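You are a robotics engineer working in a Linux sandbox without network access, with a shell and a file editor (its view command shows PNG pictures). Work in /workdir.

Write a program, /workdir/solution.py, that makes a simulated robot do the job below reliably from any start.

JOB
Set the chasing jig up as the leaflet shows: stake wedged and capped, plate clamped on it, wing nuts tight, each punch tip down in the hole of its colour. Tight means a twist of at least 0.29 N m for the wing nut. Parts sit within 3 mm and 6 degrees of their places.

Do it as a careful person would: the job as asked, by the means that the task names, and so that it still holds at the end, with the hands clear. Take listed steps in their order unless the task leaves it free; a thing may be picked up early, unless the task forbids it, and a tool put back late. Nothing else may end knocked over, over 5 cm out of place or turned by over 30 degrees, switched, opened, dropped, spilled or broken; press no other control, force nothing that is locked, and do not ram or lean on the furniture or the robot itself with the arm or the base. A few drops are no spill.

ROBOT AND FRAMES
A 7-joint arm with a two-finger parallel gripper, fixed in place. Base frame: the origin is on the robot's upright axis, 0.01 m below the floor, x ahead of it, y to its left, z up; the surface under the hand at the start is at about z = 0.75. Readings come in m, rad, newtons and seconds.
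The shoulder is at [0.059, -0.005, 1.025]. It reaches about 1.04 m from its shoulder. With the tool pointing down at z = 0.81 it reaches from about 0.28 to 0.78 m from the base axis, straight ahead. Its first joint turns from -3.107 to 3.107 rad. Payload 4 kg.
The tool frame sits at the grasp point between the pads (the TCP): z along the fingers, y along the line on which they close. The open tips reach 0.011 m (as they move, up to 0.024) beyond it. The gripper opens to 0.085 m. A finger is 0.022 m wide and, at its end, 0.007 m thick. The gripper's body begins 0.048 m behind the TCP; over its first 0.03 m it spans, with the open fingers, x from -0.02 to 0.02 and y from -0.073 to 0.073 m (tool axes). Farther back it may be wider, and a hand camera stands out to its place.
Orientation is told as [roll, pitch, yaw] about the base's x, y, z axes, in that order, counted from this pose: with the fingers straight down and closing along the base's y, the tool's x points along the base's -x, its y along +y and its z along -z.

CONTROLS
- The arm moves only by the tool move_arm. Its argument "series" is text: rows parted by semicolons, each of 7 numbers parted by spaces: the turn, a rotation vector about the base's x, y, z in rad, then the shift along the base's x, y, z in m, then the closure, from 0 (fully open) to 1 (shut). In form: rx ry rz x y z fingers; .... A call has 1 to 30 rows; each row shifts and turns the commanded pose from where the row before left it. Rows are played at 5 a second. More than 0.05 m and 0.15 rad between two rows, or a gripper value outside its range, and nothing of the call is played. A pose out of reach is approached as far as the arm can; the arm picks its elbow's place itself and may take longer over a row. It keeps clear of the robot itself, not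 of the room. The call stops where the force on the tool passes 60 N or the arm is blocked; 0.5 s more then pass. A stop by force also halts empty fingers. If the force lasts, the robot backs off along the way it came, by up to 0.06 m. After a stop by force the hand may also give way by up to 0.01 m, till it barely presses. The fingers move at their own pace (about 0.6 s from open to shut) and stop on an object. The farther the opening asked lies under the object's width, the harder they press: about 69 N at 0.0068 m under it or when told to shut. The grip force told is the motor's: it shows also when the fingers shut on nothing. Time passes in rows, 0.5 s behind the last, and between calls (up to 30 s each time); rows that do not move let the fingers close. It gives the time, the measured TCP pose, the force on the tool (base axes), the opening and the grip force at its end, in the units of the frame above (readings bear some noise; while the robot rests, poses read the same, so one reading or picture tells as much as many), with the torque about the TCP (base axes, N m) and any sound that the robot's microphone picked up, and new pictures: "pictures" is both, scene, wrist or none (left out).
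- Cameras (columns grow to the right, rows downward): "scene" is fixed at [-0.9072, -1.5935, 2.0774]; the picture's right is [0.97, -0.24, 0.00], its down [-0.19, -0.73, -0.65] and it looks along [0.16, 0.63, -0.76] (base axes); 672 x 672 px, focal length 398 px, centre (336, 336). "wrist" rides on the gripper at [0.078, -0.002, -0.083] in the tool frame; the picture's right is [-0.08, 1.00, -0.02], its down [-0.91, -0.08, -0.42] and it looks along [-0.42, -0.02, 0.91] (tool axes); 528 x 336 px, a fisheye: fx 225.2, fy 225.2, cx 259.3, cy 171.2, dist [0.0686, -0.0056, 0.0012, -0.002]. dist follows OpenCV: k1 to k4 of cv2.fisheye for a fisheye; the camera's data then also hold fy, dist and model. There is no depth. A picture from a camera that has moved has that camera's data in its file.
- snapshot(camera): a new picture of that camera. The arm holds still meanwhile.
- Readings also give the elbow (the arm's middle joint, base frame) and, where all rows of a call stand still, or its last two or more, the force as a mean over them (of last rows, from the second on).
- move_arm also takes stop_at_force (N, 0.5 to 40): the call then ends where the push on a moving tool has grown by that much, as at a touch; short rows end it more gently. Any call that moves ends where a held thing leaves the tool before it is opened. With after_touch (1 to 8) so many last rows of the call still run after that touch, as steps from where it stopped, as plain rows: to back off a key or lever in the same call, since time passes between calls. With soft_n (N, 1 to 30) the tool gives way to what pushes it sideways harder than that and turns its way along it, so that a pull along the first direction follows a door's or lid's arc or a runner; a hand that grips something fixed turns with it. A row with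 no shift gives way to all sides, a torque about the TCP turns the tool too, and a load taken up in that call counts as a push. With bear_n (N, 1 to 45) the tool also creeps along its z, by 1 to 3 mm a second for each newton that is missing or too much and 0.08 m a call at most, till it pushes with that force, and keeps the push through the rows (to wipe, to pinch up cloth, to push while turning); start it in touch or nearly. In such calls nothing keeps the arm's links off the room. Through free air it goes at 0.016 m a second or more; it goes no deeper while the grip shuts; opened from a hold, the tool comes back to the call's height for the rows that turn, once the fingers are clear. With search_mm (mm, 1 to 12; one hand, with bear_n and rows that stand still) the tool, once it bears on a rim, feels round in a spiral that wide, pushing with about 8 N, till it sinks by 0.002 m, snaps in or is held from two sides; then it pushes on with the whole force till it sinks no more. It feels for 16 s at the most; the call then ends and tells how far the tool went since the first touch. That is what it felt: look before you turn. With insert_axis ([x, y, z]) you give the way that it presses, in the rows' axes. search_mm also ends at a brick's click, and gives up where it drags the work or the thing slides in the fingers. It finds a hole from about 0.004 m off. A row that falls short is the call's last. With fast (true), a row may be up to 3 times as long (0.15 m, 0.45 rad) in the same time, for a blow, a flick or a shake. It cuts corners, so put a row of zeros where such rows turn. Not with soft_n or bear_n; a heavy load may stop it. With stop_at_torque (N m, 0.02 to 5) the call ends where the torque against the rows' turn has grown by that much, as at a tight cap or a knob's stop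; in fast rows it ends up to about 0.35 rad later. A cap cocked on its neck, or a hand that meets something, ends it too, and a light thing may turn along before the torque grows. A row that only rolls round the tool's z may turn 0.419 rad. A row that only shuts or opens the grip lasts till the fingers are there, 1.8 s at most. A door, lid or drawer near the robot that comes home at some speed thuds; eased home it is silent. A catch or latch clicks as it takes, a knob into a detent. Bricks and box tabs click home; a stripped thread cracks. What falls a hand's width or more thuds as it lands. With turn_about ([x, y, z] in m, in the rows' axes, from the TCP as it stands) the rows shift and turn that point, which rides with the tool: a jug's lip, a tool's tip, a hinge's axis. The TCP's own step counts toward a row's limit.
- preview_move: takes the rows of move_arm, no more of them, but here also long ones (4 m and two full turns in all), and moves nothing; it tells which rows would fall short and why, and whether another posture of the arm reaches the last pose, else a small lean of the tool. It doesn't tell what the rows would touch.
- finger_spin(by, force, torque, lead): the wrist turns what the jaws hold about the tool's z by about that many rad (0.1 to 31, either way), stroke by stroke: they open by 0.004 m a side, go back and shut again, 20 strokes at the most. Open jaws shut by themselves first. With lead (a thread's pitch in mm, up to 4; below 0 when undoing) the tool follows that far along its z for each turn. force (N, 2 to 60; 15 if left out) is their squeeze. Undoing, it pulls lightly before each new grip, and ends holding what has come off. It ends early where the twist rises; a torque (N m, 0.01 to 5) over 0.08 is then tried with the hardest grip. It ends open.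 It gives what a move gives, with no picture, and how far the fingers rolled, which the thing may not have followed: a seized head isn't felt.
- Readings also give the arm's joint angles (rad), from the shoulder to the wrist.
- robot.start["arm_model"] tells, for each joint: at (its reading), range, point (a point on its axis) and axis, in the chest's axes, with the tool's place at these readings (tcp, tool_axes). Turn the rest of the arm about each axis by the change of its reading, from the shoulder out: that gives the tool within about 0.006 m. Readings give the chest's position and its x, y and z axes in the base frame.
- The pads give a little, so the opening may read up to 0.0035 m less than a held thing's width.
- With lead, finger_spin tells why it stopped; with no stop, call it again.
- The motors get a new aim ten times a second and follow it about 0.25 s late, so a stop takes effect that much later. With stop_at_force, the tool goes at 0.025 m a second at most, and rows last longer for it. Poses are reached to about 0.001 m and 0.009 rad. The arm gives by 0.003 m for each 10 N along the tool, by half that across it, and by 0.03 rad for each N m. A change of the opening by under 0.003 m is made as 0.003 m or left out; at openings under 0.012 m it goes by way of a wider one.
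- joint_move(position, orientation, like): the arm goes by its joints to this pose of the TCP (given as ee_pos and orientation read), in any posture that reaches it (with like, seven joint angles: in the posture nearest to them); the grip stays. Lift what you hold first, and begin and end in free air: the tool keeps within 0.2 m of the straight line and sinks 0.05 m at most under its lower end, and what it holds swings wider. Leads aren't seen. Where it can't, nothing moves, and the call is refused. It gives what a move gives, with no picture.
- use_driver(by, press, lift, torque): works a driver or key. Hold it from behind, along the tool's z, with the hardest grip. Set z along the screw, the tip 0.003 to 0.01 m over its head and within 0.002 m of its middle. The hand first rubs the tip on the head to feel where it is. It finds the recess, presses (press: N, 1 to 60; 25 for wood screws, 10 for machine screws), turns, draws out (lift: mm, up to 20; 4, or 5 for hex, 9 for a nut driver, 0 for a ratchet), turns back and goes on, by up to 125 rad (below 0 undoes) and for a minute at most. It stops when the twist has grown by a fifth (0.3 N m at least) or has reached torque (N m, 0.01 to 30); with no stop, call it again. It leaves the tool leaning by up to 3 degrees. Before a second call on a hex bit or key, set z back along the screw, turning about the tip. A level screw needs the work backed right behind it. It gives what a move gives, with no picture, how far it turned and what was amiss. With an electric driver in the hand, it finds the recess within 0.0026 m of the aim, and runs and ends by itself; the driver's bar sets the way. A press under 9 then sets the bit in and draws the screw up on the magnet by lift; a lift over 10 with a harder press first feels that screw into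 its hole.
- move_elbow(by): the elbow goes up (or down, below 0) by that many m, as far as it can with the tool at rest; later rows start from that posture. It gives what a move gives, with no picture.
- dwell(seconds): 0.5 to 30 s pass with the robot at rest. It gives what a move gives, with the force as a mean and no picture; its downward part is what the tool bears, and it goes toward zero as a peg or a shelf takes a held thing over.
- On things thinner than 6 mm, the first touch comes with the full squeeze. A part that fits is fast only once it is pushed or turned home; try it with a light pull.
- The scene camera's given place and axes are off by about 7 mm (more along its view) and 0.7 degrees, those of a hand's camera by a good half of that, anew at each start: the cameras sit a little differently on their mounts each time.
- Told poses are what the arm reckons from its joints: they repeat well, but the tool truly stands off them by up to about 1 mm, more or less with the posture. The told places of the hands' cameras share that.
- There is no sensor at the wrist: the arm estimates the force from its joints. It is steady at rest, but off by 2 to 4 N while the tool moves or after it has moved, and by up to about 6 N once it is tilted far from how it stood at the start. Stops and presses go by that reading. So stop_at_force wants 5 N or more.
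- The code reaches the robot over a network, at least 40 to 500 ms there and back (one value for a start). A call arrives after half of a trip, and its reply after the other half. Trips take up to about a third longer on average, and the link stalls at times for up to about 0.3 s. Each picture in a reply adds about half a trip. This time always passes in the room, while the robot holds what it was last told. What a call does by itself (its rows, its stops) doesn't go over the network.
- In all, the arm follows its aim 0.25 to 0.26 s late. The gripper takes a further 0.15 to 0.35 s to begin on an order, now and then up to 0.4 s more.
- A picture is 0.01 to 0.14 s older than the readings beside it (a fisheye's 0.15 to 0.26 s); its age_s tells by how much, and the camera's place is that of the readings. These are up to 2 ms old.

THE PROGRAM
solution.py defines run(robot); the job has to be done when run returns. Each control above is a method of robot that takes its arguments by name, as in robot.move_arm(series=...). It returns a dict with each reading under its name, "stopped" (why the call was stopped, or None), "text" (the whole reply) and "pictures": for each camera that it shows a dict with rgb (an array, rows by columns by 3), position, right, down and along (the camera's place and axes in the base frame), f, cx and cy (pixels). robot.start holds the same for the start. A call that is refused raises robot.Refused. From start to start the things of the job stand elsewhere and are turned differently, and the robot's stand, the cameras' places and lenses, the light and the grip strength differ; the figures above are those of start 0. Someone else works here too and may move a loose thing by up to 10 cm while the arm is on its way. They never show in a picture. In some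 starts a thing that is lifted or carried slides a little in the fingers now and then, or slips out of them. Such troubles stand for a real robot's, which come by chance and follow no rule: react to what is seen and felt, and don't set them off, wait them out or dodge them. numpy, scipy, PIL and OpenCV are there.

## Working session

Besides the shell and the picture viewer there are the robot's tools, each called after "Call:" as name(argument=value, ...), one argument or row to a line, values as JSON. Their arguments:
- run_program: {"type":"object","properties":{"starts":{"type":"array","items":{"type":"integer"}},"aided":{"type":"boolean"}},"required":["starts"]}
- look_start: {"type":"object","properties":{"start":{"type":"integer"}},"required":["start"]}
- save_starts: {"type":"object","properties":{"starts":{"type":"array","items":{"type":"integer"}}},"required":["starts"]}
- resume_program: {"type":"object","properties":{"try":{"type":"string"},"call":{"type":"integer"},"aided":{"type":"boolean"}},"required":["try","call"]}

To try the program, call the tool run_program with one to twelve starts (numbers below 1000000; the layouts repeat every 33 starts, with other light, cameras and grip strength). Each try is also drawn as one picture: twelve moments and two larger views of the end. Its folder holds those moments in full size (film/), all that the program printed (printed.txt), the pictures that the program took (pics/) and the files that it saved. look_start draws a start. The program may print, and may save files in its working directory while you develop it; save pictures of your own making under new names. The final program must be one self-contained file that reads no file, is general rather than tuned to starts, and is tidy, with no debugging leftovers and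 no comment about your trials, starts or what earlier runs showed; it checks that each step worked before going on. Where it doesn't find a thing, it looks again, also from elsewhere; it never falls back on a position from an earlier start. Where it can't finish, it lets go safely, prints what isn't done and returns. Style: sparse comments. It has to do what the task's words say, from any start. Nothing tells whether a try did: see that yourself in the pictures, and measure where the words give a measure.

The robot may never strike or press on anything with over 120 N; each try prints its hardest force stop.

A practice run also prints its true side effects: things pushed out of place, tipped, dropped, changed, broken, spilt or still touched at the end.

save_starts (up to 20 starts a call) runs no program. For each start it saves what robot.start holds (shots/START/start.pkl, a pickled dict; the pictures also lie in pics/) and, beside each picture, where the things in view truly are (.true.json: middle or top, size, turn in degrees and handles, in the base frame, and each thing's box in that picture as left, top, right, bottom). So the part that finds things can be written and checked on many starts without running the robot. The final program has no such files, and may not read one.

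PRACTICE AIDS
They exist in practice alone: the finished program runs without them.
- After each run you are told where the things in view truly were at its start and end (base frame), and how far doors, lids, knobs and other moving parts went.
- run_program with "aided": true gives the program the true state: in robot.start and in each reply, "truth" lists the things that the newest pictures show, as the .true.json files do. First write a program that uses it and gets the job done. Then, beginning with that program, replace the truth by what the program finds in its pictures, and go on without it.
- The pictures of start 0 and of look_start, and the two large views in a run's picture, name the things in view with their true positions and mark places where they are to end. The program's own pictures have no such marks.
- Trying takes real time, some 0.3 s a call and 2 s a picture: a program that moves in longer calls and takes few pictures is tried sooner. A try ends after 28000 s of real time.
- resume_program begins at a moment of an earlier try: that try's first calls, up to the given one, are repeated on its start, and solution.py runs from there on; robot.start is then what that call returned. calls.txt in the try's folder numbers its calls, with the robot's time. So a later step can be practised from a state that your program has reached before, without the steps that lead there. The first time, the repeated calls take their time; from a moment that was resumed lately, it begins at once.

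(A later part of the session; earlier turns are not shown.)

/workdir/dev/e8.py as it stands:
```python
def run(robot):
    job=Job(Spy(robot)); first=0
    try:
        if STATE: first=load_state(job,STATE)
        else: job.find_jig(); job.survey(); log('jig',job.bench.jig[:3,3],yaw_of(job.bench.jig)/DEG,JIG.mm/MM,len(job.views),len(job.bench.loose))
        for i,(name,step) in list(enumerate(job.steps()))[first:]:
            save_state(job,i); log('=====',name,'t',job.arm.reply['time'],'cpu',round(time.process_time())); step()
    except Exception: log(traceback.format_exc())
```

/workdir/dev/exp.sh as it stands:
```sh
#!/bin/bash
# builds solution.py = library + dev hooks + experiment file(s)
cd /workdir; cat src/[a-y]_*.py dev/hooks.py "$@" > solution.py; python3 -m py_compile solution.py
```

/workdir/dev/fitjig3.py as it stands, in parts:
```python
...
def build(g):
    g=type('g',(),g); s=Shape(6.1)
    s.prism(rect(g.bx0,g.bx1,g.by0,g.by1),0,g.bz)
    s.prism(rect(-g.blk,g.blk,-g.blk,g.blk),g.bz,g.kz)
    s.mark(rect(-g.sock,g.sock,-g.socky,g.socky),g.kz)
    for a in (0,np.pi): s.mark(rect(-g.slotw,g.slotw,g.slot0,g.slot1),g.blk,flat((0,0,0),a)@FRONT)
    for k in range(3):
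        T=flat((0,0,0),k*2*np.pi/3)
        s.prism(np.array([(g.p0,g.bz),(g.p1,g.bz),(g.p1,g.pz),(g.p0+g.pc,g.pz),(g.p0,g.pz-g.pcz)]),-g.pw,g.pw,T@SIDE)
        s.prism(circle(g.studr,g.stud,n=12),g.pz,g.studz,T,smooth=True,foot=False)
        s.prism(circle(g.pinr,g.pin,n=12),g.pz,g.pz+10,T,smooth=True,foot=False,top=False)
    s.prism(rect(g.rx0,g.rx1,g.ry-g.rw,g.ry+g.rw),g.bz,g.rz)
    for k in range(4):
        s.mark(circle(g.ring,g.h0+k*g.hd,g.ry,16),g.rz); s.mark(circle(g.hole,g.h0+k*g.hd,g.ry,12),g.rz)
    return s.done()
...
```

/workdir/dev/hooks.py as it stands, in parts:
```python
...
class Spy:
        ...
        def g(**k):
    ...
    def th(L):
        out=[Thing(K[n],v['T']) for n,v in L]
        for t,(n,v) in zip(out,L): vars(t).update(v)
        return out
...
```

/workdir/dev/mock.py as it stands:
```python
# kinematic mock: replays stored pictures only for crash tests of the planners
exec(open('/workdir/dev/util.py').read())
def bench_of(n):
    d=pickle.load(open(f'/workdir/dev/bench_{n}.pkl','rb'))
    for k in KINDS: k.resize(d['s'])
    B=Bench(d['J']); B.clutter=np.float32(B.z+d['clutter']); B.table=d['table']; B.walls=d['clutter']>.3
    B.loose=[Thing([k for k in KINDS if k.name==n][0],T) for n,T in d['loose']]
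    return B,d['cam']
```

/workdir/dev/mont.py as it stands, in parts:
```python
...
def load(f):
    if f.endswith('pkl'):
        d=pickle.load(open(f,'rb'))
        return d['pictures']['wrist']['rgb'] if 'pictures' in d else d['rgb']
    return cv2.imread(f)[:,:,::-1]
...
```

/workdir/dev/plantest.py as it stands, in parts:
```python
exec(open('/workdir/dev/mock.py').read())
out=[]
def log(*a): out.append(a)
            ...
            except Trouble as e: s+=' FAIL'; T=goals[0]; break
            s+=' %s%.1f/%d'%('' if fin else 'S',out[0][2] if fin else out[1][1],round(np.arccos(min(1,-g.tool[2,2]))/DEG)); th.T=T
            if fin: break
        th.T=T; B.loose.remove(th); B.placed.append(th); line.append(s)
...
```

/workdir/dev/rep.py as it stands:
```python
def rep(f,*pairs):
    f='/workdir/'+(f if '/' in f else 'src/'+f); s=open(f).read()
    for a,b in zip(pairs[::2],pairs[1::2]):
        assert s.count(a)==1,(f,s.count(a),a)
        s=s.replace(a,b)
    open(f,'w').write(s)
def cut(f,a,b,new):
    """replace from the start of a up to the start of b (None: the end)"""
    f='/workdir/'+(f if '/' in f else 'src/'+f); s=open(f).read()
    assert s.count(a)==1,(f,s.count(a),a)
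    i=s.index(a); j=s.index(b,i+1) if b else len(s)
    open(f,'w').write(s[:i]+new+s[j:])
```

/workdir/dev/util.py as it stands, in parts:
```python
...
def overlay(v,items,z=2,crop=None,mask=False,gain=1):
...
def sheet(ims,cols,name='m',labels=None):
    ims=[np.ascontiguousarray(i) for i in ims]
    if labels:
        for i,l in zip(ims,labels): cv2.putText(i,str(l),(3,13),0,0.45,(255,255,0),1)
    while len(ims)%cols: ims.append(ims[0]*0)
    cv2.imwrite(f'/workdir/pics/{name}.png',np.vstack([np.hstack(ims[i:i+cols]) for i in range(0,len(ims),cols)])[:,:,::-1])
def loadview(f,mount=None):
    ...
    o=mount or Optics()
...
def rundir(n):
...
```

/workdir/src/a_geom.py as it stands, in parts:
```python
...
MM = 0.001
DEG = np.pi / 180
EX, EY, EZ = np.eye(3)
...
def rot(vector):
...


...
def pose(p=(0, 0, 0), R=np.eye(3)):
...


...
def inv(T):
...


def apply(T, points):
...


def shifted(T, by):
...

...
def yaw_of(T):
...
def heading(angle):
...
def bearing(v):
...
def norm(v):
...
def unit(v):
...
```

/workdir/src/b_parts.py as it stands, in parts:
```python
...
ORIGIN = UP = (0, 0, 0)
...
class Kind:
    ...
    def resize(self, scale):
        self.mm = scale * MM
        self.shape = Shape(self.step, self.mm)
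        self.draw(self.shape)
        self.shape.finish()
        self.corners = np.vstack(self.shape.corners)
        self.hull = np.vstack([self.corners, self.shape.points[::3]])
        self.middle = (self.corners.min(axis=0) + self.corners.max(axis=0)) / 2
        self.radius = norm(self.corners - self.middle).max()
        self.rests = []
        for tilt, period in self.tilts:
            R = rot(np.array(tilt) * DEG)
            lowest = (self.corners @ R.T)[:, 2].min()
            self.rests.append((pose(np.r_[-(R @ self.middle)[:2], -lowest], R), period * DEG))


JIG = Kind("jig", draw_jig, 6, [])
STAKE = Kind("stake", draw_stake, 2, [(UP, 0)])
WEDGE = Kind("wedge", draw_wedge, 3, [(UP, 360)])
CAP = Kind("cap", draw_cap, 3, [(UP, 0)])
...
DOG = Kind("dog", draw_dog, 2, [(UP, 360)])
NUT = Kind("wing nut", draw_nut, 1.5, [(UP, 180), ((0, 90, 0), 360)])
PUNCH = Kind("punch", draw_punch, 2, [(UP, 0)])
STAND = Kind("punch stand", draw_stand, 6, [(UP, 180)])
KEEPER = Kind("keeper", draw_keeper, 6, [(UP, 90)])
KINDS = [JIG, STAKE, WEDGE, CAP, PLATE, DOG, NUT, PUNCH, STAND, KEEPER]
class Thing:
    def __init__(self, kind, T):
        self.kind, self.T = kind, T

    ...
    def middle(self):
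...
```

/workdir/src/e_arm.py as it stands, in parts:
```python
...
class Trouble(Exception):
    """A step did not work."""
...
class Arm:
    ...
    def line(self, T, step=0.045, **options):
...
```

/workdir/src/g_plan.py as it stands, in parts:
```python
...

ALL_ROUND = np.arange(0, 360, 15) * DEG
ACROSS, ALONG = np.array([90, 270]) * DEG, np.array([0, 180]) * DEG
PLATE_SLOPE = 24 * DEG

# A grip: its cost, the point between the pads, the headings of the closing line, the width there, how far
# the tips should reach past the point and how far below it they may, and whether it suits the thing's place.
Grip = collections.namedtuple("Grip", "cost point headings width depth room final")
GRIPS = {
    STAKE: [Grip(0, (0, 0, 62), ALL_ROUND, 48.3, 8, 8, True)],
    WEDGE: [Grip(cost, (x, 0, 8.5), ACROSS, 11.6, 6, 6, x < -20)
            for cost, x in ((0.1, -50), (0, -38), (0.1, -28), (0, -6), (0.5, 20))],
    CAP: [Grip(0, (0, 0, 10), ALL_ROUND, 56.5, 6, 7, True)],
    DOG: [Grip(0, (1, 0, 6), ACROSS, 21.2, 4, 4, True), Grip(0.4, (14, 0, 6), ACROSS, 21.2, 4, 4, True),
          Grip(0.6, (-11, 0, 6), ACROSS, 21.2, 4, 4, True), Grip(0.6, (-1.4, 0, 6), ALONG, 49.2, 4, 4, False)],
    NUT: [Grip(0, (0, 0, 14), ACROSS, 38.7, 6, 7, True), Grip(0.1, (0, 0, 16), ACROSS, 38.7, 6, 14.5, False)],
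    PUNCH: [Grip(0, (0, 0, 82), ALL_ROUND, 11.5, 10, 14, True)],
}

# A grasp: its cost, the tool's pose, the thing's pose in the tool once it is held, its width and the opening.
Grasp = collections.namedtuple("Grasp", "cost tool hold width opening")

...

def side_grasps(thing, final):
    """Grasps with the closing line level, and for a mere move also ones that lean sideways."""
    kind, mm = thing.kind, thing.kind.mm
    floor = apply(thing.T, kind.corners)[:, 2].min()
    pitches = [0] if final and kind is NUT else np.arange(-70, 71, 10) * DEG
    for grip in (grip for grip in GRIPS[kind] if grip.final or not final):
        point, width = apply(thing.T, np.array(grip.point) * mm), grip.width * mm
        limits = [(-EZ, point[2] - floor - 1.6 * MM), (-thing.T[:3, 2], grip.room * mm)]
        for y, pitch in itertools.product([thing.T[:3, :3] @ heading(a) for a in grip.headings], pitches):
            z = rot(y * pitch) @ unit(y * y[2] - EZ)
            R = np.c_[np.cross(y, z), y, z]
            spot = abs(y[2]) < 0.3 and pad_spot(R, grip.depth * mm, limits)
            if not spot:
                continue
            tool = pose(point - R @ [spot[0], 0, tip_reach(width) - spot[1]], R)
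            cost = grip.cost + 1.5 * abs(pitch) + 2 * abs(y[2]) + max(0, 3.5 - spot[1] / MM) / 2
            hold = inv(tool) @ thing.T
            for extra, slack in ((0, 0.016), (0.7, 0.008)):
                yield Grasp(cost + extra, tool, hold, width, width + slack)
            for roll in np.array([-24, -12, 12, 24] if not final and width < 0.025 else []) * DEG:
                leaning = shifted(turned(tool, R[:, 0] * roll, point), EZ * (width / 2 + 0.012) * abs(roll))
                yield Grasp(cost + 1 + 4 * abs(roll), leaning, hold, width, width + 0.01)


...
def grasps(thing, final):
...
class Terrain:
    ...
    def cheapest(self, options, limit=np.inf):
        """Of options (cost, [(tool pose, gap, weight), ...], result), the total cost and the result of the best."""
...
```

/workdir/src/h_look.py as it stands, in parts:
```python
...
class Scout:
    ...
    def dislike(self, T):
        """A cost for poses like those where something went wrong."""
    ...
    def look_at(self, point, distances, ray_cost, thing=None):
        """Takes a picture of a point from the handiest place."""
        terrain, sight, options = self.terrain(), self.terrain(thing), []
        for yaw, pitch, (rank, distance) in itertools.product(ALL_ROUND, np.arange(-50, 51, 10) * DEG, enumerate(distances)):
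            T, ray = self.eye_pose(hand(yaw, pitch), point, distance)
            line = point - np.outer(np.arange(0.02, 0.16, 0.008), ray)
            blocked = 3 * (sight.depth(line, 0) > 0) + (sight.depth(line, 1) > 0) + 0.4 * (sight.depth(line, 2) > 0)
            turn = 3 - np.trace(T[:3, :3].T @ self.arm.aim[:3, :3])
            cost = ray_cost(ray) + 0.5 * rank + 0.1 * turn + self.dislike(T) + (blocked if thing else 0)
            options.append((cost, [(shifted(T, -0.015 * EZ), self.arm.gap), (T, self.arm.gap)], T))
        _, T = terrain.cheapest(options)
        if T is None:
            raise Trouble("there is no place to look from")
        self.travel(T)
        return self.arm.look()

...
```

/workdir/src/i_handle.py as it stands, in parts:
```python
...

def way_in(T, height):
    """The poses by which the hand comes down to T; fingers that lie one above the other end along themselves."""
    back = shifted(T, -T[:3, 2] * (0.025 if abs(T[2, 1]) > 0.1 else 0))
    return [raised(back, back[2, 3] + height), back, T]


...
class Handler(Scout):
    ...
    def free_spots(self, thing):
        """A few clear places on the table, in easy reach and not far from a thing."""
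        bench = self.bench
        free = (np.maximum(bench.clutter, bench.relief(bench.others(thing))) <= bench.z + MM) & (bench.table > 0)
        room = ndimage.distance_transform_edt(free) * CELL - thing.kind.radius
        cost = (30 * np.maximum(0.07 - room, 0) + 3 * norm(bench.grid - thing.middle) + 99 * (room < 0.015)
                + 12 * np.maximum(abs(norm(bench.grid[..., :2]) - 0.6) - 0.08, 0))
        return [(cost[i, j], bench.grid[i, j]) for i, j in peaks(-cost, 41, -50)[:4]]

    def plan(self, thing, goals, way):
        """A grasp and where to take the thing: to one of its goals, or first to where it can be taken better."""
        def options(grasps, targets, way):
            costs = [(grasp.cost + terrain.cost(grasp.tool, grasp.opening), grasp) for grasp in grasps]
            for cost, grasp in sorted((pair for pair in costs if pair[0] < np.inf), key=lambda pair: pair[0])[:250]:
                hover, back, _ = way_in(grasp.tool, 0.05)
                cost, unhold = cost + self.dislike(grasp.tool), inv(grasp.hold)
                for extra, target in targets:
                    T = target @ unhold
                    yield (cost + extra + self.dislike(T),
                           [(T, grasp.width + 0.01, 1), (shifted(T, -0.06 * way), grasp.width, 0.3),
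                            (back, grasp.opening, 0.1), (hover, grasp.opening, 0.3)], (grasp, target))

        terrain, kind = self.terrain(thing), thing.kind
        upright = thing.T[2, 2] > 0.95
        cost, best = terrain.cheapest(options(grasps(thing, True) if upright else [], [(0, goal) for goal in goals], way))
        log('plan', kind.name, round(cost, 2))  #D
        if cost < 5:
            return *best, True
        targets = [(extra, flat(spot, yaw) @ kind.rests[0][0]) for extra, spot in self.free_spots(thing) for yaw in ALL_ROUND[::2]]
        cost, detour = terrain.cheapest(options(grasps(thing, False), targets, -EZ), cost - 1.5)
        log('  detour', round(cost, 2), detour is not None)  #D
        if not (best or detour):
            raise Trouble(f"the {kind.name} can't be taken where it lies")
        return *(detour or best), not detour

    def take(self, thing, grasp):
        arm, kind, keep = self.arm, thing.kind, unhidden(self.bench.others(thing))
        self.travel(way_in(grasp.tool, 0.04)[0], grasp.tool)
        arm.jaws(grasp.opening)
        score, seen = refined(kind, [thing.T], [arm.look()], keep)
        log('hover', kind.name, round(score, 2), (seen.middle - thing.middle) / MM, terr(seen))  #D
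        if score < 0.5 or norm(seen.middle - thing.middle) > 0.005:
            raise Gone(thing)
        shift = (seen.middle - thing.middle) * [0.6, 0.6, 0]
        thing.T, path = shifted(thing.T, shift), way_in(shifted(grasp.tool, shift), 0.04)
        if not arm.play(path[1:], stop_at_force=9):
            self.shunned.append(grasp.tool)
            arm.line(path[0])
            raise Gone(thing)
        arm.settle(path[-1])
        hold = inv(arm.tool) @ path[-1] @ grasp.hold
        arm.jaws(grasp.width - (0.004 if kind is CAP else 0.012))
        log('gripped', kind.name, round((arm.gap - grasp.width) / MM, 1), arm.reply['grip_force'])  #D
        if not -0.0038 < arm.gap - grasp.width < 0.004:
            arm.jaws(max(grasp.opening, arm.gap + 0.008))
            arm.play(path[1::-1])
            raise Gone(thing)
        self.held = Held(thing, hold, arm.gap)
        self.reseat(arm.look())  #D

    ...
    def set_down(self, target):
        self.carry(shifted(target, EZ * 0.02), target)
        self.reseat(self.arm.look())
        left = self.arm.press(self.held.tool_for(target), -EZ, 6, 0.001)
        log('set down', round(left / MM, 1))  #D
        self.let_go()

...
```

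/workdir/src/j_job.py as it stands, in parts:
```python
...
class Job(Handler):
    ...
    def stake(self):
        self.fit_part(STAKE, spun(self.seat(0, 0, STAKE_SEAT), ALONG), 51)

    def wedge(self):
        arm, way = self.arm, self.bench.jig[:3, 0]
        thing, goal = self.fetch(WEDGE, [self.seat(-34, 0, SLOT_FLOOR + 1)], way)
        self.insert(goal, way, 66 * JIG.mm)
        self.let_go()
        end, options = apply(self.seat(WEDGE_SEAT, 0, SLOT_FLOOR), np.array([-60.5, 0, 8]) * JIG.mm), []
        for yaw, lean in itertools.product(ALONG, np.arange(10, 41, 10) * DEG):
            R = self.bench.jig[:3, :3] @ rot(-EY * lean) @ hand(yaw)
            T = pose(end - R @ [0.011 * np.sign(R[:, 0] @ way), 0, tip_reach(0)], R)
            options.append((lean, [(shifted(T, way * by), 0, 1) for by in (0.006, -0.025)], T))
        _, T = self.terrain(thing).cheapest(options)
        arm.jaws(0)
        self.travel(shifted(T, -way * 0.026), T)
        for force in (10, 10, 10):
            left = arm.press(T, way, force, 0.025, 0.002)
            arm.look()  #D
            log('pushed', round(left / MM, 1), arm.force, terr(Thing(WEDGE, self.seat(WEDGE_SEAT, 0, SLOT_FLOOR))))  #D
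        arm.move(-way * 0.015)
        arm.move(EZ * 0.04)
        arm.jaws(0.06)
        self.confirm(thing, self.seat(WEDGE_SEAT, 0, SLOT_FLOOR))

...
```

```bash
cd /workdir && cat > /tmp/p.py <<'E'
exec(open('/workdir/dev/rep.py').read())
cut('i_handle.py','    def plan(self','    def take(self','''    def best_move(self, terrain, grasps, targets, way, limit=np.inf):
        """The cost, and the grasp and target, of the easiest move; `targets(grasp)` gives costs and poses."""
        def taking(grasp):
            stations = [(T, grasp.opening, weight) for T, weight in zip(way_in(grasp.tool, 0.05)[::-1], (1, 0.1, 0.3))]
            return terrain.cheapest([(grasp.cost + self.dislike(grasp.tool), stations, None)], limit + 1)[0]

        def putting(grasp, cost, target):
            T = target @ inv(grasp.hold)
            return (cost + lean(T) + self.dislike(T),
                    [(T, grasp.width + 0.01, 1), (shifted(T, -0.06 * way), grasp.width, 0.3)], (grasp, target))

        best = None
        for grasp in sorted(grasps, key=lambda grasp: grasp.cost):
            cost = taking(grasp) if grasp.cost < limit else limit
            if cost < limit:
                limit, move = terrain.cheapest([putting(grasp, cost + extra, T) for extra, T in targets(grasp)], limit)
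                best = move or best
        return limit, best

    def plan(self, thing, goals, way):
        """A grasp and where to take the thing: to one of its goals, or first to where it can be taken better."""
        def on_table(R):
            return [(cost, resting(kind, rot(EZ * yaw) @ R, spot), heading(bearing(spot)))
                    for cost, spot in spots for yaw in ALL_ROUND[::2]]

        def righted(grasp):
            z, targets = grasp.hold[2, :3], []
            for tilt in np.unique(np.clip(np.arccos(np.clip(-z[2], -1, 1)) - np.array([50, 70]) * DEG, 0, SELF_RIGHTING.get(kind, 0))):
                targets += [(cost + 3 * tilt + 0.7 * norm(ahead @ T[:3, :3] - like_goal) * (len(goals) == 1), T)
                            for cost, T, ahead in on_table(rot(unit(np.cross(z, -EZ)) * tilt))]
            return targets

        def crosswise(_):
            return [(cost + 3 * abs(ahead @ T[:3, 2]), T) for cost, T, ahead in on_table(thing.T[:3, :3])]

        terrain, kind = self.terrain(thing), thing.kind
        cost, move = self.best_move(terrain, grasps(thing, True), lambda _: [(0, goal) for goal in goals], way)
        log('plan', kind.name, round(cost, 2))  #D
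        if cost < 5:
            return *move, True
        spots, final, like_goal = self.free_spots(thing), True, heading(bearing(goals[0][:3, 3])) @ goals[0][:3, :3]
        for targets, price in ((righted, 1.5), (crosswise, 4.5))[kind is PUNCH:2 if thing.T[2, 2] < 0.9 else 1]:
            total, detour = self.best_move(terrain, grasps(thing, False), targets, -EZ, cost - price)
            if detour:
                cost, move, final = total, detour, False
                log('  detour', targets.__name__, round(cost, 2))  #D
        if not move:
            raise Trouble(f"the {kind.name} can't be taken where it lies")
        return *move, final

''')
rep('i_handle.py','def way_in','''SELF_RIGHTING = {NUT: 15 * DEG, WEDGE: 15 * DEG, DOG: 40 * DEG, CAP: 50 * DEG}


def lean(T):
    return np.arccos(np.clip(-T[2, 2], -1, 1))


def way_in''')
cut('b_parts.py','        self.rests = []','JIG = Kind','''        self.rests = [(resting(self, rot(np.array(tilt) * DEG)), period * DEG) for tilt, period in self.tilts]


def resting(kind, R, spot=ORIGIN):
    """The pose of a thing with these axes that touches the level of a spot, with its middle above it."""
    return pose(spot - np.r_[(R @ kind.middle)[:2], (kind.corners @ R[2]).min()], R)


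''')
rep('g_plan.py','''    pitches = [0] if final and kind is NUT else np.arange(-70, 71, 10) * DEG
''','''    pitches = np.arange(-70, 71, 10) * DEG
    if final and kind is NUT:
        pitches = [0] if thing.T[2, 2] > 0.9 else []
''')
rep('dev/plantest.py',"'' if fin else 'S',out[0][2] if fin else out[1][1],round(np.arccos(min(1,-g.tool[2,2]))/DEG)); th.T=T","'' if fin else out[-1][1][0].upper(),out[-1][2],round(lean(g.tool)/DEG))+('' if fin else '>%d'%round(lean(T@inv(g.hold))/DEG)); th.T=T if fin or T[2,2]<.5 else resting(k,rot(EZ*yaw_of(T)),np.r_[T[:2,3],B.z])",", line.append(s)".replace(',',';'),"; line+=[s]*(len(s)>11 or 'FAIL' in s or float(s[4:7])>2.5)")
E
python3 /tmp/p.py; export OMP_NUM_THREADS=1;  python3 dev/plantest.py 0 13 2 6 7 16 18 > /tmp/a.txt 2>&1 & python3 dev/plantest.py 21 11 8 19 24 26 27; wait; cat /tmp/a.txt; dev/exp.sh dev/e8.py
```

```text
21 3 s: wed R5.5/40>40 3.3/30, win C2.1/0>0 R2.5/10>70 0.0/0, win R4.9/10>65 0.0/0, win R2.8/10>70 0.0/0
11 2 s: dog R2.2/10>10 0.2/0, win FAIL, win R4.7/10>70 0.0/0, win R3.3/20>55 0.0/0
8 2 s: dog 2.7/0, win R3.6/30>50 0.0/0, win R2.9/30>50 0.0/0, win C0.2/0>0 R2.5/20>55 0.0/0
19 2 s: dog R1.6/0>0 0.2/0, win C2.5/0>0 R2.9/10>70 0.0/0, win R2.9/20>55 0.0/0, win FAIL
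24 2 s: wed 4.0/30, dog R4.3/24>0 0.2/0, win C3.9/20>20 R2.6/10>70 0.0/0, win R2.0/40>50 0.0/0, win R2.2/10>70 0.0/0
26 2 s: win FAIL, win R3.2/40>50 0.0/0, win C2.0/20>20 R2.6/10>65 0.0/0
27 2 s: win R4.2/30>60 0.0/0, win R2.4/50>40 0.0/0, win R4.6/10>70 0.0/0
0 2 s: win R4.1/20>55 0.0/0, win R3.1/20>55 0.0/0, win R2.7/20>55 0.0/0
13 1 s: win FAIL, win R2.7/40>50 0.0/0, win R3.5/20>55 0.0/0
2 2 s: win R3.9/20>55 0.0/0, win R4.2/0>75 0.0/0, win R4.6/10>65 0.0/0
6 2 s: win R2.8/10>65 0.0/0, win R4.8/0>75 0.0/0, win R2.6/30>60 0.0/0
7 2 s: dog R3.2/12>0 0.2/0, win C2.0/0>0 R2.3/10>65 0.0/0, win R4.0/10>65 0.0/0, win R3.6/20>55 0.0/0
16 3 s: wed R5.5/24>0 0.3/0, win FAIL, win C2.0/0>0 C0.2/0>0 C0.2/0>0, win R3.2/50>40 0.0/0
18 2 s: win R3.4/10>65 0.0/0, win R2.8/30>50 0.0/0, win R2.3/10>65 0.0/0
```

```bash
cd /workdir && cat > /tmp/p.py <<'E'
exec(open('/workdir/dev/rep.py').read())
cut('g_plan.py','ALL_ROUND = ','# A grasp:','''ALL_ROUND = np.arange(0, 360, 15) * DEG
ANY, ACROSS, ALONG, ENDWISE = [heading(angle) for angle in ALL_ROUND], (EY, -EY), (EX, -EX), (EZ, -EZ)
PLATE_SLOPE = 24 * DEG

# A grip: its cost, the point between the pads, the closing lines, the width there, how far the tips should
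# reach past the point and how far below it they may, and whether it suits the thing's place in the jig.
Grip = collections.namedtuple("Grip", "cost point lines width depth room final")
GRIPS = {
    STAKE: [Grip(0, (0, 0, 62), ANY, 48.3, 8, 8, True)],
    WEDGE: [Grip(cost, (x, 0, 8.5), ACROSS, 11.6, 6, 6.5, x < -20)
            for cost, x in ((0.1, -50), (0, -38), (0.1, -28), (0, -6), (0.5, 20))],
    CAP: [Grip(0, (0, 0, 10), ANY, 56.5, 6, 7, True)],
    DOG: [Grip(0, (1, 0, 6), ACROSS, 21.2, 4, 4, True), Grip(0.4, (14, 0, 6), ACROSS, 21.2, 4, 4, True),
          Grip(0.6, (-11, 0, 6), ACROSS, 21.2, 4, 4, True), Grip(0.6, (-1.4, 0, 6), ALONG, 49.2, 4, 4, False)],
    NUT: [Grip(0, (0, 0, 14), ACROSS, 38.7, 6, 7, True), Grip(0.1, (0, 0, 16), ACROSS, 38.7, 6, 14.5, False),
          Grip(1, (0, 0, 9.5), ENDWISE, 19, 5, 99, False)],
    PUNCH: [Grip(0, (0, 0, 82), ANY, 11.5, 10, 14, True)],
}

''')
rep('g_plan.py','[thing.T[:3, :3] @ heading(a) for a in grip.headings]','np.array(grip.lines) @ thing.T[:3, :3].T')
rep('i_handle.py','return (cost + lean(T) + self.dislike(T),','return (cost + lean(T) + 8 * max(0, lean(T) - 55 * DEG) + self.dislike(T),',
'''        for targets, price in ((righted, 1.5), (crosswise, 4.5))[kind is PUNCH:2 if thing.T[2, 2] < 0.9 else 1]:
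''','''        detours = [(righted, 1.5)] * (kind is not PUNCH) + [(crosswise, 4 + 4 * thing.moves)] * bool(thing.T[2, 2] < 0.9)
        for targets, price in detours:
''','if cost < 5:','if cost < 5 + 4 * thing.moves:','''        log('set down',''','''        self.held.thing.moves += 1
        log('set down',''')
rep('b_parts.py','self.kind, self.T = kind, T','self.kind, self.T, self.moves = kind, T, 0')
rep('j_job.py','STAKE_SEAT), ALONG)','STAKE_SEAT), (0, np.pi))','product(ALONG,','product((0, np.pi),')
rep('dev/plantest.py','ALONG','(0,np.pi)','if fin: break','th.moves+=1\n            if fin: break')
E
python3 /tmp/p.py; export OMP_NUM_THREADS=1;  python3 dev/plantest.py 0 13 2 6 7 16 18 > /tmp/a.txt 2>&1 & python3 dev/plantest.py 21 11 8 19 24 26 27; wait; cat /tmp/a.txt; dev/exp.sh dev/e8.py
```

```text
21 3 s: wed R5.5/40>40 3.4/30, pla 2.9/48, win C2.1/0>0 R2.8/30>50 0.0/0, win R6.3/10>65 0.0/0, win R3.7/20>55 0.0/0
11 3 s: pla 2.9/48, dog R2.2/10>10 0.2/0, win C5.3/26>10 R3.9/20>55 0.0/0, win C2.0/10>10 R2.9/20>55 0.0/0, win R3.3/20>55 0.0/0
8 2 s: pla 2.9/48, dog 2.7/0, win R3.6/30>50 0.0/0, win R2.9/30>50 0.0/0, win C0.2/0>0 R2.5/20>55 0.0/0
19 3 s: pla 2.9/48, dog R1.6/0>0 0.2/0, win C2.5/0>0 R3.6/20>55 0.0/0, win R2.9/20>55 0.0/0, win C2.1/10>10 R3.6/20>55 0.0/0
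24 3 s: wed R5.1/20>20 0.3/0, pla 2.9/48, dog R4.3/24>0 0.2/0, win C2.8/0>0 R3.0/30>50 0.0/0, win R2.0/40>50 0.0/0, win R2.4/20>55 0.0/0
26 2 s: pla 2.9/48, win FAIL, win R3.2/40>50 0.0/0, win C2.0/20>20 R3.1/20>55 0.0/0
27 2 s: pla 3.1/48, win R4.2/40>50 0.0/0, win R2.4/50>40 0.0/0, win R5.5/20>55 0.0/0
0 2 s: pla 3.1/48, win R4.1/20>55 0.0/0, win R3.1/20>55 0.0/0, win R2.7/20>55 0.0/0
13 2 s: pla 2.9/48, win FAIL, win R2.7/40>50 0.0/0, win R3.5/20>55 0.0/0
2 3 s: pla 2.9/48, win R3.9/20>55 0.0/0, win C0.7/0>0 R2.9/40>50 0.0/0, win C0.3/0>0 R4.3/20>55 0.0/0
6 2 s: pla 2.9/48, win R3.4/30>50 0.0/0, win C1.9/10>10 R2.9/20>55 0.0/0, win R2.6/20>55 0.0/0
7 3 s: pla 2.9/48, dog R3.2/12>0 0.2/0, win C2.0/0>0 R3.2/20>55 0.0/0, win C1.1/0>0 R3.0/20>55 0.0/0, win R3.6/20>55 0.0/0
16 4 s: wed R5.5/24>0 0.3/0, pla 2.9/48, win FAIL, win C2.0/0>0 C0.2/0>0 C0.2/0>0, win R3.2/50>40 0.0/0
18 2 s: pla 3.1/48, win R4.5/20>55 0.0/0, win R2.8/30>50 0.0/0, win R2.5/20>55 0.0/0
```

Call:
run_program(
  starts=[0],
  aided=true,
)

```text
start 0: the program ran to its end; ended at 68 s after 27 calls; force stops 0; side effects: none; picture: runs/019_start0/film.png
truly, at the start (base frame, m): round steel stake middle [0.741, 0.08, 0.787], turned -8.0 degrees; pale wedge middle [0.467, 0.467, 0.76], turned -87.0 degrees; leather cap middle [0.704, 0.431, 0.759], turned -22.0 degrees; fish scale plate middle [0.453, 0.256, 0.759], turned 124.0 degrees; clamp dog middle [0.585, -0.265, 0.755], turned 131.0 degrees; clamp dog middle [0.755, -0.417, 0.755], turned -31.0 degrees; clamp dog middle [0.449, -0.184, 0.755], turned 23.0 degrees; red banded punch middle [0.671, -0.203, 0.803], turned 127.0 degrees; yellow banded punch middle [0.674, -0.287, 0.803], turned -173.0 degrees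; green banded punch middle [0.672, -0.245, 0.803], turned 160.0 degrees; blue banded punch middle [0.675, -0.33, 0.803], turned 32.0 degrees; wing nut middle [0.433, -0.084, 0.758], turned -123.0 degrees; wing nut middle [0.566, -0.439, 0.758], turned 156.0 degrees; wing nut middle [0.531, -0.355, 0.758], turned 16.0 degrees; stake keeper middle [0.624, 0.296, 0.769], turned -63.0 degrees
truly, at the end (base frame, m): round steel stake middle [0.741, 0.08, 0.787], turned -8.0 degrees; leather cap middle [0.704, 0.431, 0.759], turned -22.0 degrees; fish scale plate middle [0.453, 0.256, 0.759], turned 124.0 degrees; clamp dog middle [0.585, -0.265, 0.755], turned 131.0 degrees; clamp dog middle [0.755, -0.417, 0.755], turned -31.0 degrees; clamp dog middle [0.449, -0.184, 0.755], turned 23.0 degrees; red banded punch middle [0.671, -0.203, 0.803], turned 127.0 degrees; yellow banded punch middle [0.674, -0.287, 0.803], turned -173.0 degrees; green banded punch middle [0.672, -0.245, 0.803], turned 160.0 degrees; blue banded punch middle [0.675, -0.33, 0.803], turned 32.0 degrees; wing nut middle [0.433, -0.084, 0.758], turned -123.0 degrees; wing nut middle [0.531, -0.355, 0.758], turned 16.0 degrees; punch stand middle [0.673, -0.266, 0.775], turned -88.0 degrees; stake keeper middle [0.624, 0.296, 0.769], turned -63.0 degrees; leaflet middle [0.9, 0.197, 0.875], turned -89.0 degrees
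```

```bash
cd /workdir; cat runs/018_start0/log.txt
```

```text
cat: runs/018_start0/log.txt: No such file or directory
```

```bash
cd /workdir && cat > dev/d.sh <<'E'
#!/bin/bash
ls -d /workdir/runs/*_start$1 | sort -V | tail -1
E
chmod +x dev/d.sh; tail -4 $(dev/d.sh 0)/log.txt; python3 - <<'E'
exec(open('/workdir/dev/rep.py').read())
rep('h_look.py','[(shifted(T, -0.015 * EZ), self.arm.gap), (T, self.arm.gap)]','[(shifted(T, -0.015 * EZ), self.arm.gap, 0.5), (T, self.arm.gap, 1)]')
exec(open('/workdir/dev/mock.py').read())
ims=[]
for n in (13,16,26):
    B,cam=bench_of(n); j=Job.__new__(Job); j.bench=B; j.camera=cam; j.shunned=[]; j.held=None
    B.loose=[t for t in B.loose if t.kind in (NUT,PUNCH,STAND,KEEPER)]
    for th in B.loose:
        if th.kind is NUT:
            te=j.terrain(th); G=[(g.cost+te.cost(g.tool,g.opening),g) for g in grasps(th,False)]
            print(n,th.middle.round(2),apply(inv(B.jig),th.middle).round(3),round(bearing(th.T[:3,2])/DEG),[(round(float(c),1),round(g.width/MM),round(lean(g.tool)/DEG),[round(float(te.cost(T,g.opening)),1) for T in way_in(g.tool,.05)[:2]]) for c,g in sorted(G,key=lambda p:p[0])[:3]])
E
```

```text
    for T, gap, weight in stations:
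        ^^^^^^^^^^^^^^
ValueError: not enough values to unpack (expected 3, got 2)

13 [ 0.55 -0.53  0.74] [ 0.026 -0.542  0.008] 75 [(0.3, 43, 10, [0.1, 0.1]), (0.3, 43, 10, [0.1, 0.1]), (0.5, 43, 10, [0.2, 0.1])]
13 [ 0.36 -0.18  0.74] [-0.159 -0.183  0.008] -113 [(0.6, 43, 10, [0.0, 0.3]), (0.6, 43, 0, [0.1, 0.6]), (0.6, 43, 0, [0.1, 0.6])]
13 [ 0.69 -0.11  0.74] [ 0.173 -0.124  0.008] -44 [(inf, 43, 70, [inf, inf]), (inf, 43, 70, [inf, inf]), (inf, 43, 60, [inf, inf])]
16 [0.76 0.03 0.75] [ 0.119 -0.472  0.008] 134 [(0.1, 42, 0, [0.1, 0.1]), (0.1, 42, 0, [0.1, 0.1]), (0.2, 42, 0, [0.2, 0.1])]
16 [0.52 0.18 0.75] [ 0.001 -0.228  0.008] 91 [(inf, 42, 70, [inf, inf]), (inf, 42, 70, [inf, inf]), (inf, 42, 60, [inf, inf])]
16 [0.35 0.15 0.75] [-0.163 -0.157  0.008] 75 [(0.6, 42, 0, [0.1, 0.6]), (0.6, 42, 10, [0.0, 0.3]), (0.7, 42, 0, [0.1, 0.6])]
26 [ 0.64 -0.48  0.75] [ 0.237 -0.471  0.007] -23 [(0.7, 38, 20, [0.0, 0.2]), (0.8, 38, 20, [0.1, 0.3]), (0.8, 38, 10, [0.4, 0.6])]
26 [ 0.3  -0.37  0.75] [-0.122 -0.45   0.007] 166 [(0.0, 38, 0, [0.0, 0.0]), (0.0, 38, 0, [0.0, 0.0]), (0.1, 38, 0, [0.0, 0.0])]
26 [ 0.52 -0.18  0.75] [ 0.042 -0.209  0.007] 141 [(inf, 38, 70, [inf, inf]), (inf, 38, 70, [inf, inf]), (inf, 38, 60, [inf, inf])]
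```

```bash
cd /workdir && cat > /tmp/p.py <<'E'
exec(open('/workdir/dev/rep.py').read())
rep('g_plan.py',''',
          Grip(1, (0, 0, 9.5), ENDWISE, 19, 5, 99, False)]''',']',', ENDWISE =',' =',', (EZ, -EZ)\n','\n',
'def side_grasps','''def makeshift_grips(thing):
    """Grips across any level line on which the pads would meet the thing about face to face."""
    points, middle = thing.kind.shape.points / thing.kind.mm, thing.kind.middle / thing.kind.mm
    for angle, offset in itertools.product(ALL_ROUND[:12], (0, -7, 7)):
        x, y = rot(EZ * angle).T[:2] @ thing.T[:3, :3]
        u, v = np.array([x, y]) @ (points[abs((points - middle) @ x - offset) < 10] - middle).T
        near, far = u[v < v.min() + 0.5], u[v > v.max() - 0.5]
        skew = max(near.min() - far.max(), far.min() - near.max(), 0) / np.ptp(v)
        if skew < 0.25 and np.ptp(v) < 60:
            point = middle + offset * x + (v.min() + v.max()) / 2 * y
            yield Grip(1 + 5 * skew + abs(offset) / 14, point, (y, -y), np.ptp(v), 5, 99, False)


def side_grasps''','''    for grip in (grip for grip in GRIPS[kind] if grip.final or not final):
''','''    for grip in [grip for grip in GRIPS[kind] if grip.final] if final else [*GRIPS[kind], *makeshift_grips(thing)]:
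''')
rep('i_handle.py','30 * np.maximum(0.07 - room, 0) + 3 * norm','120 * np.maximum(0.13 - room, 0) ** 2 + 2 * norm','[:4]]','[:5]]','- 0.6) - 0.08','- 0.56) - 0.08')
E
python3 /tmp/p.py; export OMP_NUM_THREADS=1; sed -i 's/>2.5)/>3.2)/' dev/plantest.py; python3 dev/plantest.py 0 13 2 16  > /tmp/a.txt 2>&1 & python3 dev/plantest.py 21 11 26 24; wait; cat /tmp/a.txt; dev/exp.sh dev/e8.py
```

```text
21 8 s: wed R6.1/40>40 4.5/30, win C1.8/0>0 R2.6/20>55 0.0/0, win R6.4/10>65 0.0/0, win R3.7/30>50 0.0/0
11 8 s: dog R2.3/10>10 0.2/0, win C3.0/0>0 R3.3/20>55 0.0/0, win R5.6/10>65 0.0/0, win R3.3/20>55 0.0/0
26 7 s: win C3.5/0>0 R2.4/50>40 0.0/0, win R3.2/40>50 0.0/0, win C1.9/20>20 R2.7/50>40 0.0/0
24 9 s: wed R4.5/20>20 0.3/0, dog R2.9/0>0 0.2/0, win C2.9/0>0 R2.6/40>50 0.0/0, win R2.2/40>50 0.0/0, win R2.5/20>55 0.0/0
0 6 s: win R4.3/20>55 0.0/0, win R2.8/20>55 0.0/0, win R2.8/20>55 0.0/0
13 7 s: win C3.7/0>0 R3.1/20>55 0.0/0, win R2.7/40>50 0.0/0, win R3.5/20>55 0.0/0
2 10 s: win R3.8/20>55 0.0/0, win C1.0/0>0 R3.0/40>50 0.0/0, win R3.7/20>55 0.0/0
16 12 s: wed R5.7/24>0 0.3/0, win C3.7/0>0 R4.5/20>55 0.0/0, win C1.9/0>0 R2.8/50>40 0.0/0, win R3.2/40>50 0.0/0
```

Call:
run_program(
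  starts=[0],
  aided=true,
)

```text
start 0: the program ran to its end; ended at 305 s after 122 calls; force stops 0; side effects: cb wedge is still touched; picture: runs/020_start0/film.png
truly, at the start (base frame, m): round steel stake middle [0.741, 0.08, 0.787], turned -8.0 degrees; pale wedge middle [0.467, 0.467, 0.76], turned -87.0 degrees; leather cap middle [0.704, 0.431, 0.759], turned -22.0 degrees; fish scale plate middle [0.453, 0.256, 0.759], turned 124.0 degrees; clamp dog middle [0.585, -0.265, 0.755], turned 131.0 degrees; clamp dog middle [0.755, -0.417, 0.755], turned -31.0 degrees; clamp dog middle [0.449, -0.184, 0.755], turned 23.0 degrees; red banded punch middle [0.671, -0.203, 0.803], turned 127.0 degrees; yellow banded punch middle [0.674, -0.287, 0.803], turned -173.0 degrees; green banded punch middle [0.672, -0.245, 0.803], turned 160.0 degrees; blue banded punch middle [0.675, -0.33, 0.803], turned 32.0 degrees; wing nut middle [0.433, -0.084, 0.758], turned -123.0 degrees; wing nut middle [0.566, -0.439, 0.758], turned 156.0 degrees; wing nut middle [0.531, -0.355, 0.758], turned 16.0 degrees; stake keeper middle [0.624, 0.296, 0.769], turned -63.0 degrees
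truly, at the end (base frame, m): round steel stake middle [0.571, 0.031, 0.819], turned -89.0 degrees; pale wedge middle [0.463, 0.027, 0.797], turned -88.0 degrees; fish scale plate middle [0.453, 0.256, 0.759], turned 124.0 degrees; clamp dog middle [0.585, -0.265, 0.755], turned 131.0 degrees; clamp dog middle [0.755, -0.417, 0.755], turned -31.0 degrees; clamp dog middle [0.449, -0.184, 0.755], turned 23.0 degrees; wing nut middle [0.433, -0.084, 0.758], turned -123.0 degrees; punch stand middle [0.673, -0.266, 0.775], turned -88.0 degrees
```

```bash
cd /workdir; cat $(dev/d.sh 0)/log.txt
```

```text
[48] jig [0.5718 0.0314 0.7496] 2.438243294141221 0.9909982189716309 8 16
[48] ===== stake t 109.8 cpu 18
[52] inspect stake 1.24 | err [ 0.5  0.2 -1.1] yaw -7.1 tilt 0 
[60]   slant | err [ 0.7 -0.1 -1.1] yaw 0.2 tilt 0 
[60] plan stake 0.39
[65] hover stake 0.95 [-0.4754  0.2451 -0.0027] | err [ 0.2  0.2 -1.1] yaw -0.6 tilt 0 
[68] gripped stake -0.4 68.2
[69] reseat stake [-0.6  0.4  0.1] [-0.1 -0.3  0.  -0.3] 0.69 | err [ 0.6  0.2 -1.1] yaw 1.2 tilt 0 
[73] reseat stake [-0.9  0.6 -0.1] [-0.1 -0.4  0.  -0.9] 0.8 | err [ 1.6 -0.1 -0.8] yaw 0.6 tilt 0 
[73] jig shift [-0.  -0.2  0. ] 0.9
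[75] pressed 0.5 [ 0.6 -0.1  0.5] [0.7 3.  0.4]
[76] reseat stake [-0.8  0.3 -0.3] [-0.  -0.9 -0.   0. ] 0.62 | err [ 1.5  0.2 -1.5] yaw 1.3 tilt 0 
[79] confirm stake 0.58 [-1.  -0.9  0. ] | err [ 0.8  0.4 -2. ] yaw 1.4 tilt 0 
[79] ===== wedge t 189.4 cpu 19
[84] inspect wedge 1.24 | err [ 0.1  0.4 -0.9] yaw -0.0 tilt 0 
[86]   slant | err [ 0.5  0.7 -0.7] yaw -0.1 tilt 0 
[86] plan wedge 0.3
[89] hover wedge 1.23 [ 0.1794 -0.5268  0.0071] | err [ 0.6  0.2 -0.7] yaw -0.1 tilt 0 
[91] gripped wedge 0.3 68.6
[92] reseat wedge [-0.2 -0.2 -0.1] [-0.   0.7  0.2 -0. ] 1.0 | err [ 0.7  0.4 -0.4] yaw -0.1 tilt 0 
[96] reseat wedge [-0.2 -0.2  0.1] [-0.  -2.8  0.  -0. ] 0.76 | err [ 0.2 -0.3  4.7] yaw 0.5 tilt 5 
[96] jig shift [-0.1  0.1  0. ] 0.76
[100] pressed 64.3 [-64.2  -3.    0.9] [-1.3  0.4 -0.8]
[101] reseat wedge [ 0.2 -0.3  0.2] [-0.  -2.7  0.  -0. ] 0.73 | err [ 0.7 -0.8  4.2] yaw 0.5 tilt 5 
[103] searched 64.0 [-64.   -1.9  -1.5] [-2.2  0.4 -0.2]
[105] reseat wedge [-0.3 -0.3  0.1] [-0.  -2.7 -0.  -0. ] 0.76 | err [ 0.3 -0.8  4.4] yaw 0.5 tilt 5 
[105] jig shift [-0.1  0.   0. ] 0.81
[109] pressed 64.3 [-64.2  -3.   -0.4] [-0.6  0.  -0.5]
[110] reseat wedge [ 0.1 -0.1  0.2] [-0.  -2.9  0.1 -0. ] 0.81 | err [ 0.7 -0.1  4.3] yaw 0.5 tilt 5 
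[112] searched 64.1 [-63.9  -5.2  -1.8] [-1.8 -0.7 -0.4]
[114] reseat wedge [ 0.1 -0.   0.2] [-0.  -2.9  0.  -0. ] 0.79 | err [ 0.1 -0.7  4.6] yaw 0.5 tilt 5 
[114] jig shift [ 0.1 -0.1  0. ] 0.9
[118] pressed 64.6 [-64.6  -2.8   0.3] [-2.3 -0.1  0.9]
[119] reseat wedge [ 0.2 -0.4  0.2] [-0.  -2.8  0.  -0. ] 0.76 | err [ 0.7 -0.9  5. ] yaw 0.5 tilt 5 
[121] searched 64.2 [-64.2  -2.4  -2. ] [-1.8  0.7  0.8]
[122] Traceback (most recent call last):
  File "solution.py", line 1583, in run
    save_state(job,i); log('=====',name,'t',job.arm.reply['time'],'cpu',round(time.process_time())); step()
                                                                                                     ~~~~^^
  File "solution.py", line 1439, in wedge
    self.insert(goal, way, 66 * JIG.mm)
    ~~~~~~~~~~~^^^^^^^^^^^^^^^^^^^^^^^^
  File "solution.py", line 1392, in insert
    raise Trouble(f"the {held.thing.kind.name} did not go in")
<run_path>.Trouble: the wedge did not go in
```

```bash
cd /workdir && cat > dev/ov.py <<'E'
# usage: ov.py START|RUN_START cols zoom half [view numbers...]
exec(open('/workdir/dev/util.py').read())
import os
a=sys.argv; r=rundir(a[1]) if '_' in a[1] else sorted(glob.glob('/workdir/runs/*_start'+a[1]))[-1]
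ns=[int(n) for n in a[5:]] or [int(f[-8:-4]) for f in sorted(glob.glob(r+'/d*.pkl'))]
K={k.name:k for k in KINDS}; ims=[]; h=int(a[4])
for n in ns:
    v=loadview(f'{r}/v{n:04d}.pkl'); it=[]; c=apply(v.tool,[0,0,.03])
    if os.path.exists(f'{r}/d{n:04d}.pkl'):
        s,L=pickle.load(open(f'{r}/d{n:04d}.pkl','rb'))
        for k,T in L: K[k].resize(s); it.append((K[k].shape,T,1)); c=apply(T,K[k].middle)
    ims.append(overlay(v,it,float(a[3]),(c,h) if h else None,gain=1.3))
sheet(ims,int(a[2]),labels=ns)
E
python3 dev/ov.py 0 4 1.8 100 69 73 76 79 92 96 101 119; sed -n '66,75p;97,103p' $(dev/d.sh 0)/trace.txt | sed 's/orientation.*ft_force/F/; s/joint angles.*//; s/the force on the tool.*got//' | cut -c1-260
```

```text
66 move_arm {'stop_at_force': 9, 'n': 2, 'd': [-0.3, 0.1, -40.0], 'g': 63.9} -> ee_pos=[0.7407, 0.0804, 0.8252] F=[-0.2, 0.9, 2.2] torque=[-0.22, 0.1, -0.1] finger_gap=0.0638 grip_force=0.0 
67 move_arm {'n': 1, 'd': [1.0, 0.0, 0.0], 'g': 63.9} -> ee_pos=[0.7426, 0.0802, 0.8247] F=[-0.9, 0.2, 1.4] torque=[-0.07, -0.16, -0.04] finger_gap=0.0638 grip_force=0.1 
68 move_arm {'n': 1, 'd': [0.0, 0.0, 0.0], 'g': 35.9} -> ee_pos=[0.7427, 0.0803, 0.8247] F=[-0.3, 1.3, 1.2] mean force=[-0.71, 0.79, 1.45] torque=[-0.14, -0.12, -0.09] finger_gap=0.0475 grip_force=68.2 
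69 move_arm {'pictures': 'wrist', 'n': 1, 'd': [0.0, 0.0, 0.0], 'g': 35.9} -> ee_pos=[0.7428, 0.0803, 0.8247] F=[-0.6, 1.1, 1.3] mean force=[-0.47, 1.22, 1.47] torque=[-0.12, -0.2, -0.11] finger_gap=0.0475 grip_force=68.5 
70 move_arm {'n': 5, 'd': [-39.1, -4.6, 180.0], 'g': 35.9} -> ee_pos=[0.703, 0.0761, 1.0044] F=[-0.7, -1.2, -3.8] torque=[0.11, -0.17, 0.03] finger_gap=0.0475 grip_force=69.1 
71 joint_move {'position': [0.5721604416817921, 0.030255425042514248, 1.0052000000000003], 'F=[0.9, -0.4, -5.0] torque=[-0.06, -0.1, -0.15] finger_gap=0.0475 grip_force=68.8 
72 move_arm {'n': 2, 'd': [0.4, -0.5, -84.0], 'g': 35.9} -> ee_pos=[0.5733, 0.0297, 0.9211] F=[-0.2, 0.1, -3.8] torque=[-0.15, -0.19, -0.19] finger_gap=0.0475 grip_force=69.0 
73 move_arm {'pictures': 'wrist', 'n': 1, 'd': [0.0, 0.0, 0.0], 'g': 35.9} -> ee_pos=[0.5729, 0.0297, 0.921] F=[-0.7, -0.2, -5.0] mean force=[-0.62, -0.36, -5.01] torque=[-0.07, -0.27, -0.22] finger_gap=0.0475 grip_force=68.8 
74 move_arm {'n': 2, 'd': [-0.0, -0.2, -11.0], 'g': 35.9} -> ee_pos=[0.5726, 0.0296, 0.9098] F=[-1.1, 0.5, -4.1] torque=[-0.22, -0.28, -0.26] finger_gap=0.0475 grip_force=69.2 
75 move_arm {'stop_at_force': 8, 'n': 19, 'd': [0.0, 0.0, -56.0], 'g': 35.9} -> ee_pos=[0.5727, 0.03, 0.8563] F=[0.7, 3.0, 0.4] torque=[0.03, -0.1, 0.03] finger_gap=0.0475 grip_force=69.0 
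97 move_arm {'n': 2, 'd': [10.9, 0.6, 0.0], 'g': 0.0} -> ee_pos=[0.4195, 0.0246, 0.8204] F=[-1.9, 0.3, -0.4] torque=[-0.16, -0.31, -0.14] finger_gap=0.0118 grip_force=68.4 
98 move_arm {'n': 1, 'd': [0.0, 0.0, 1.0], 'g': 0.0} -> ee_pos=[0.4192, 0.0252, 0.8213] F=[-1.7, 0.2, 0.5] torque=[-0.05, -0.32, -0.16] finger_gap=0.0118 grip_force=68.6 
99 move_arm {'stop_at_force': 8, 'n': 24, 'd': [70.6, 3.0, 0.0], 'g': 0.0} -> stopped=stopped in row 5:  ee_pos=[0.424, 0.0254, 0.821] F=[-1.9, -0.5, 0.1] torque=[0.02, -0.27, -0.17] finger_gap=0.0118 grip_force=68.7 
100 move_arm {'stop_at_force': 8, 'n': 23, 'd': [66.1, 2.8, 0.0], 'g': 0.0} -> stopped=stopped in row 4:  ee_pos=[0.4239, 0.025, 0.8219] F=[-1.3, 0.4, -0.8] torque=[-0.1, -0.2, -0.2] finger_gap=0.0118 grip_force=69.1 
101 move_arm {'pictures': 'wrist', 'n': 1, 'd': [0.0, 0.0, 0.0], 'g': 0.0} -> ee_pos=[0.4239, 0.025, 0.8218] F=[-1.7, 0.2, -0.6] mean force=[-1.56, 0.14, -0.58] torque=[-0.07, -0.27, -0.22] finger_gap=0.0118 grip_force=68.9 
102 move_arm {'bear_n': 10, 'search_mm': 3, 'insert_axis': [0.9990946567361023, 0.04254253026525288, 0.0], 'n': 2, 'd': [0.0, 0.0, 0.0], 'g': 0.0} -> ee_pos=[0.4239, 0.0258, 0.818] F=[-6.7, -2.2, 0.7] mean force=[-8.33, -0.07, 0.06] torque=[-0.08, 0.09, -0.23]
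103 move_arm {'stop_at_force': 10, 'n': 23, 'd': [66.2, 2.8, 0.0], 'g': 0.0} -> stopped=stopped in row 4:  ee_pos=[0.4241, 0.0261, 0.8195] F=[-2.2, 0.4, -0.2] torque=[-0.19, -0.29, -0.16] finger_gap=0.0118 grip_force=69.2 
```

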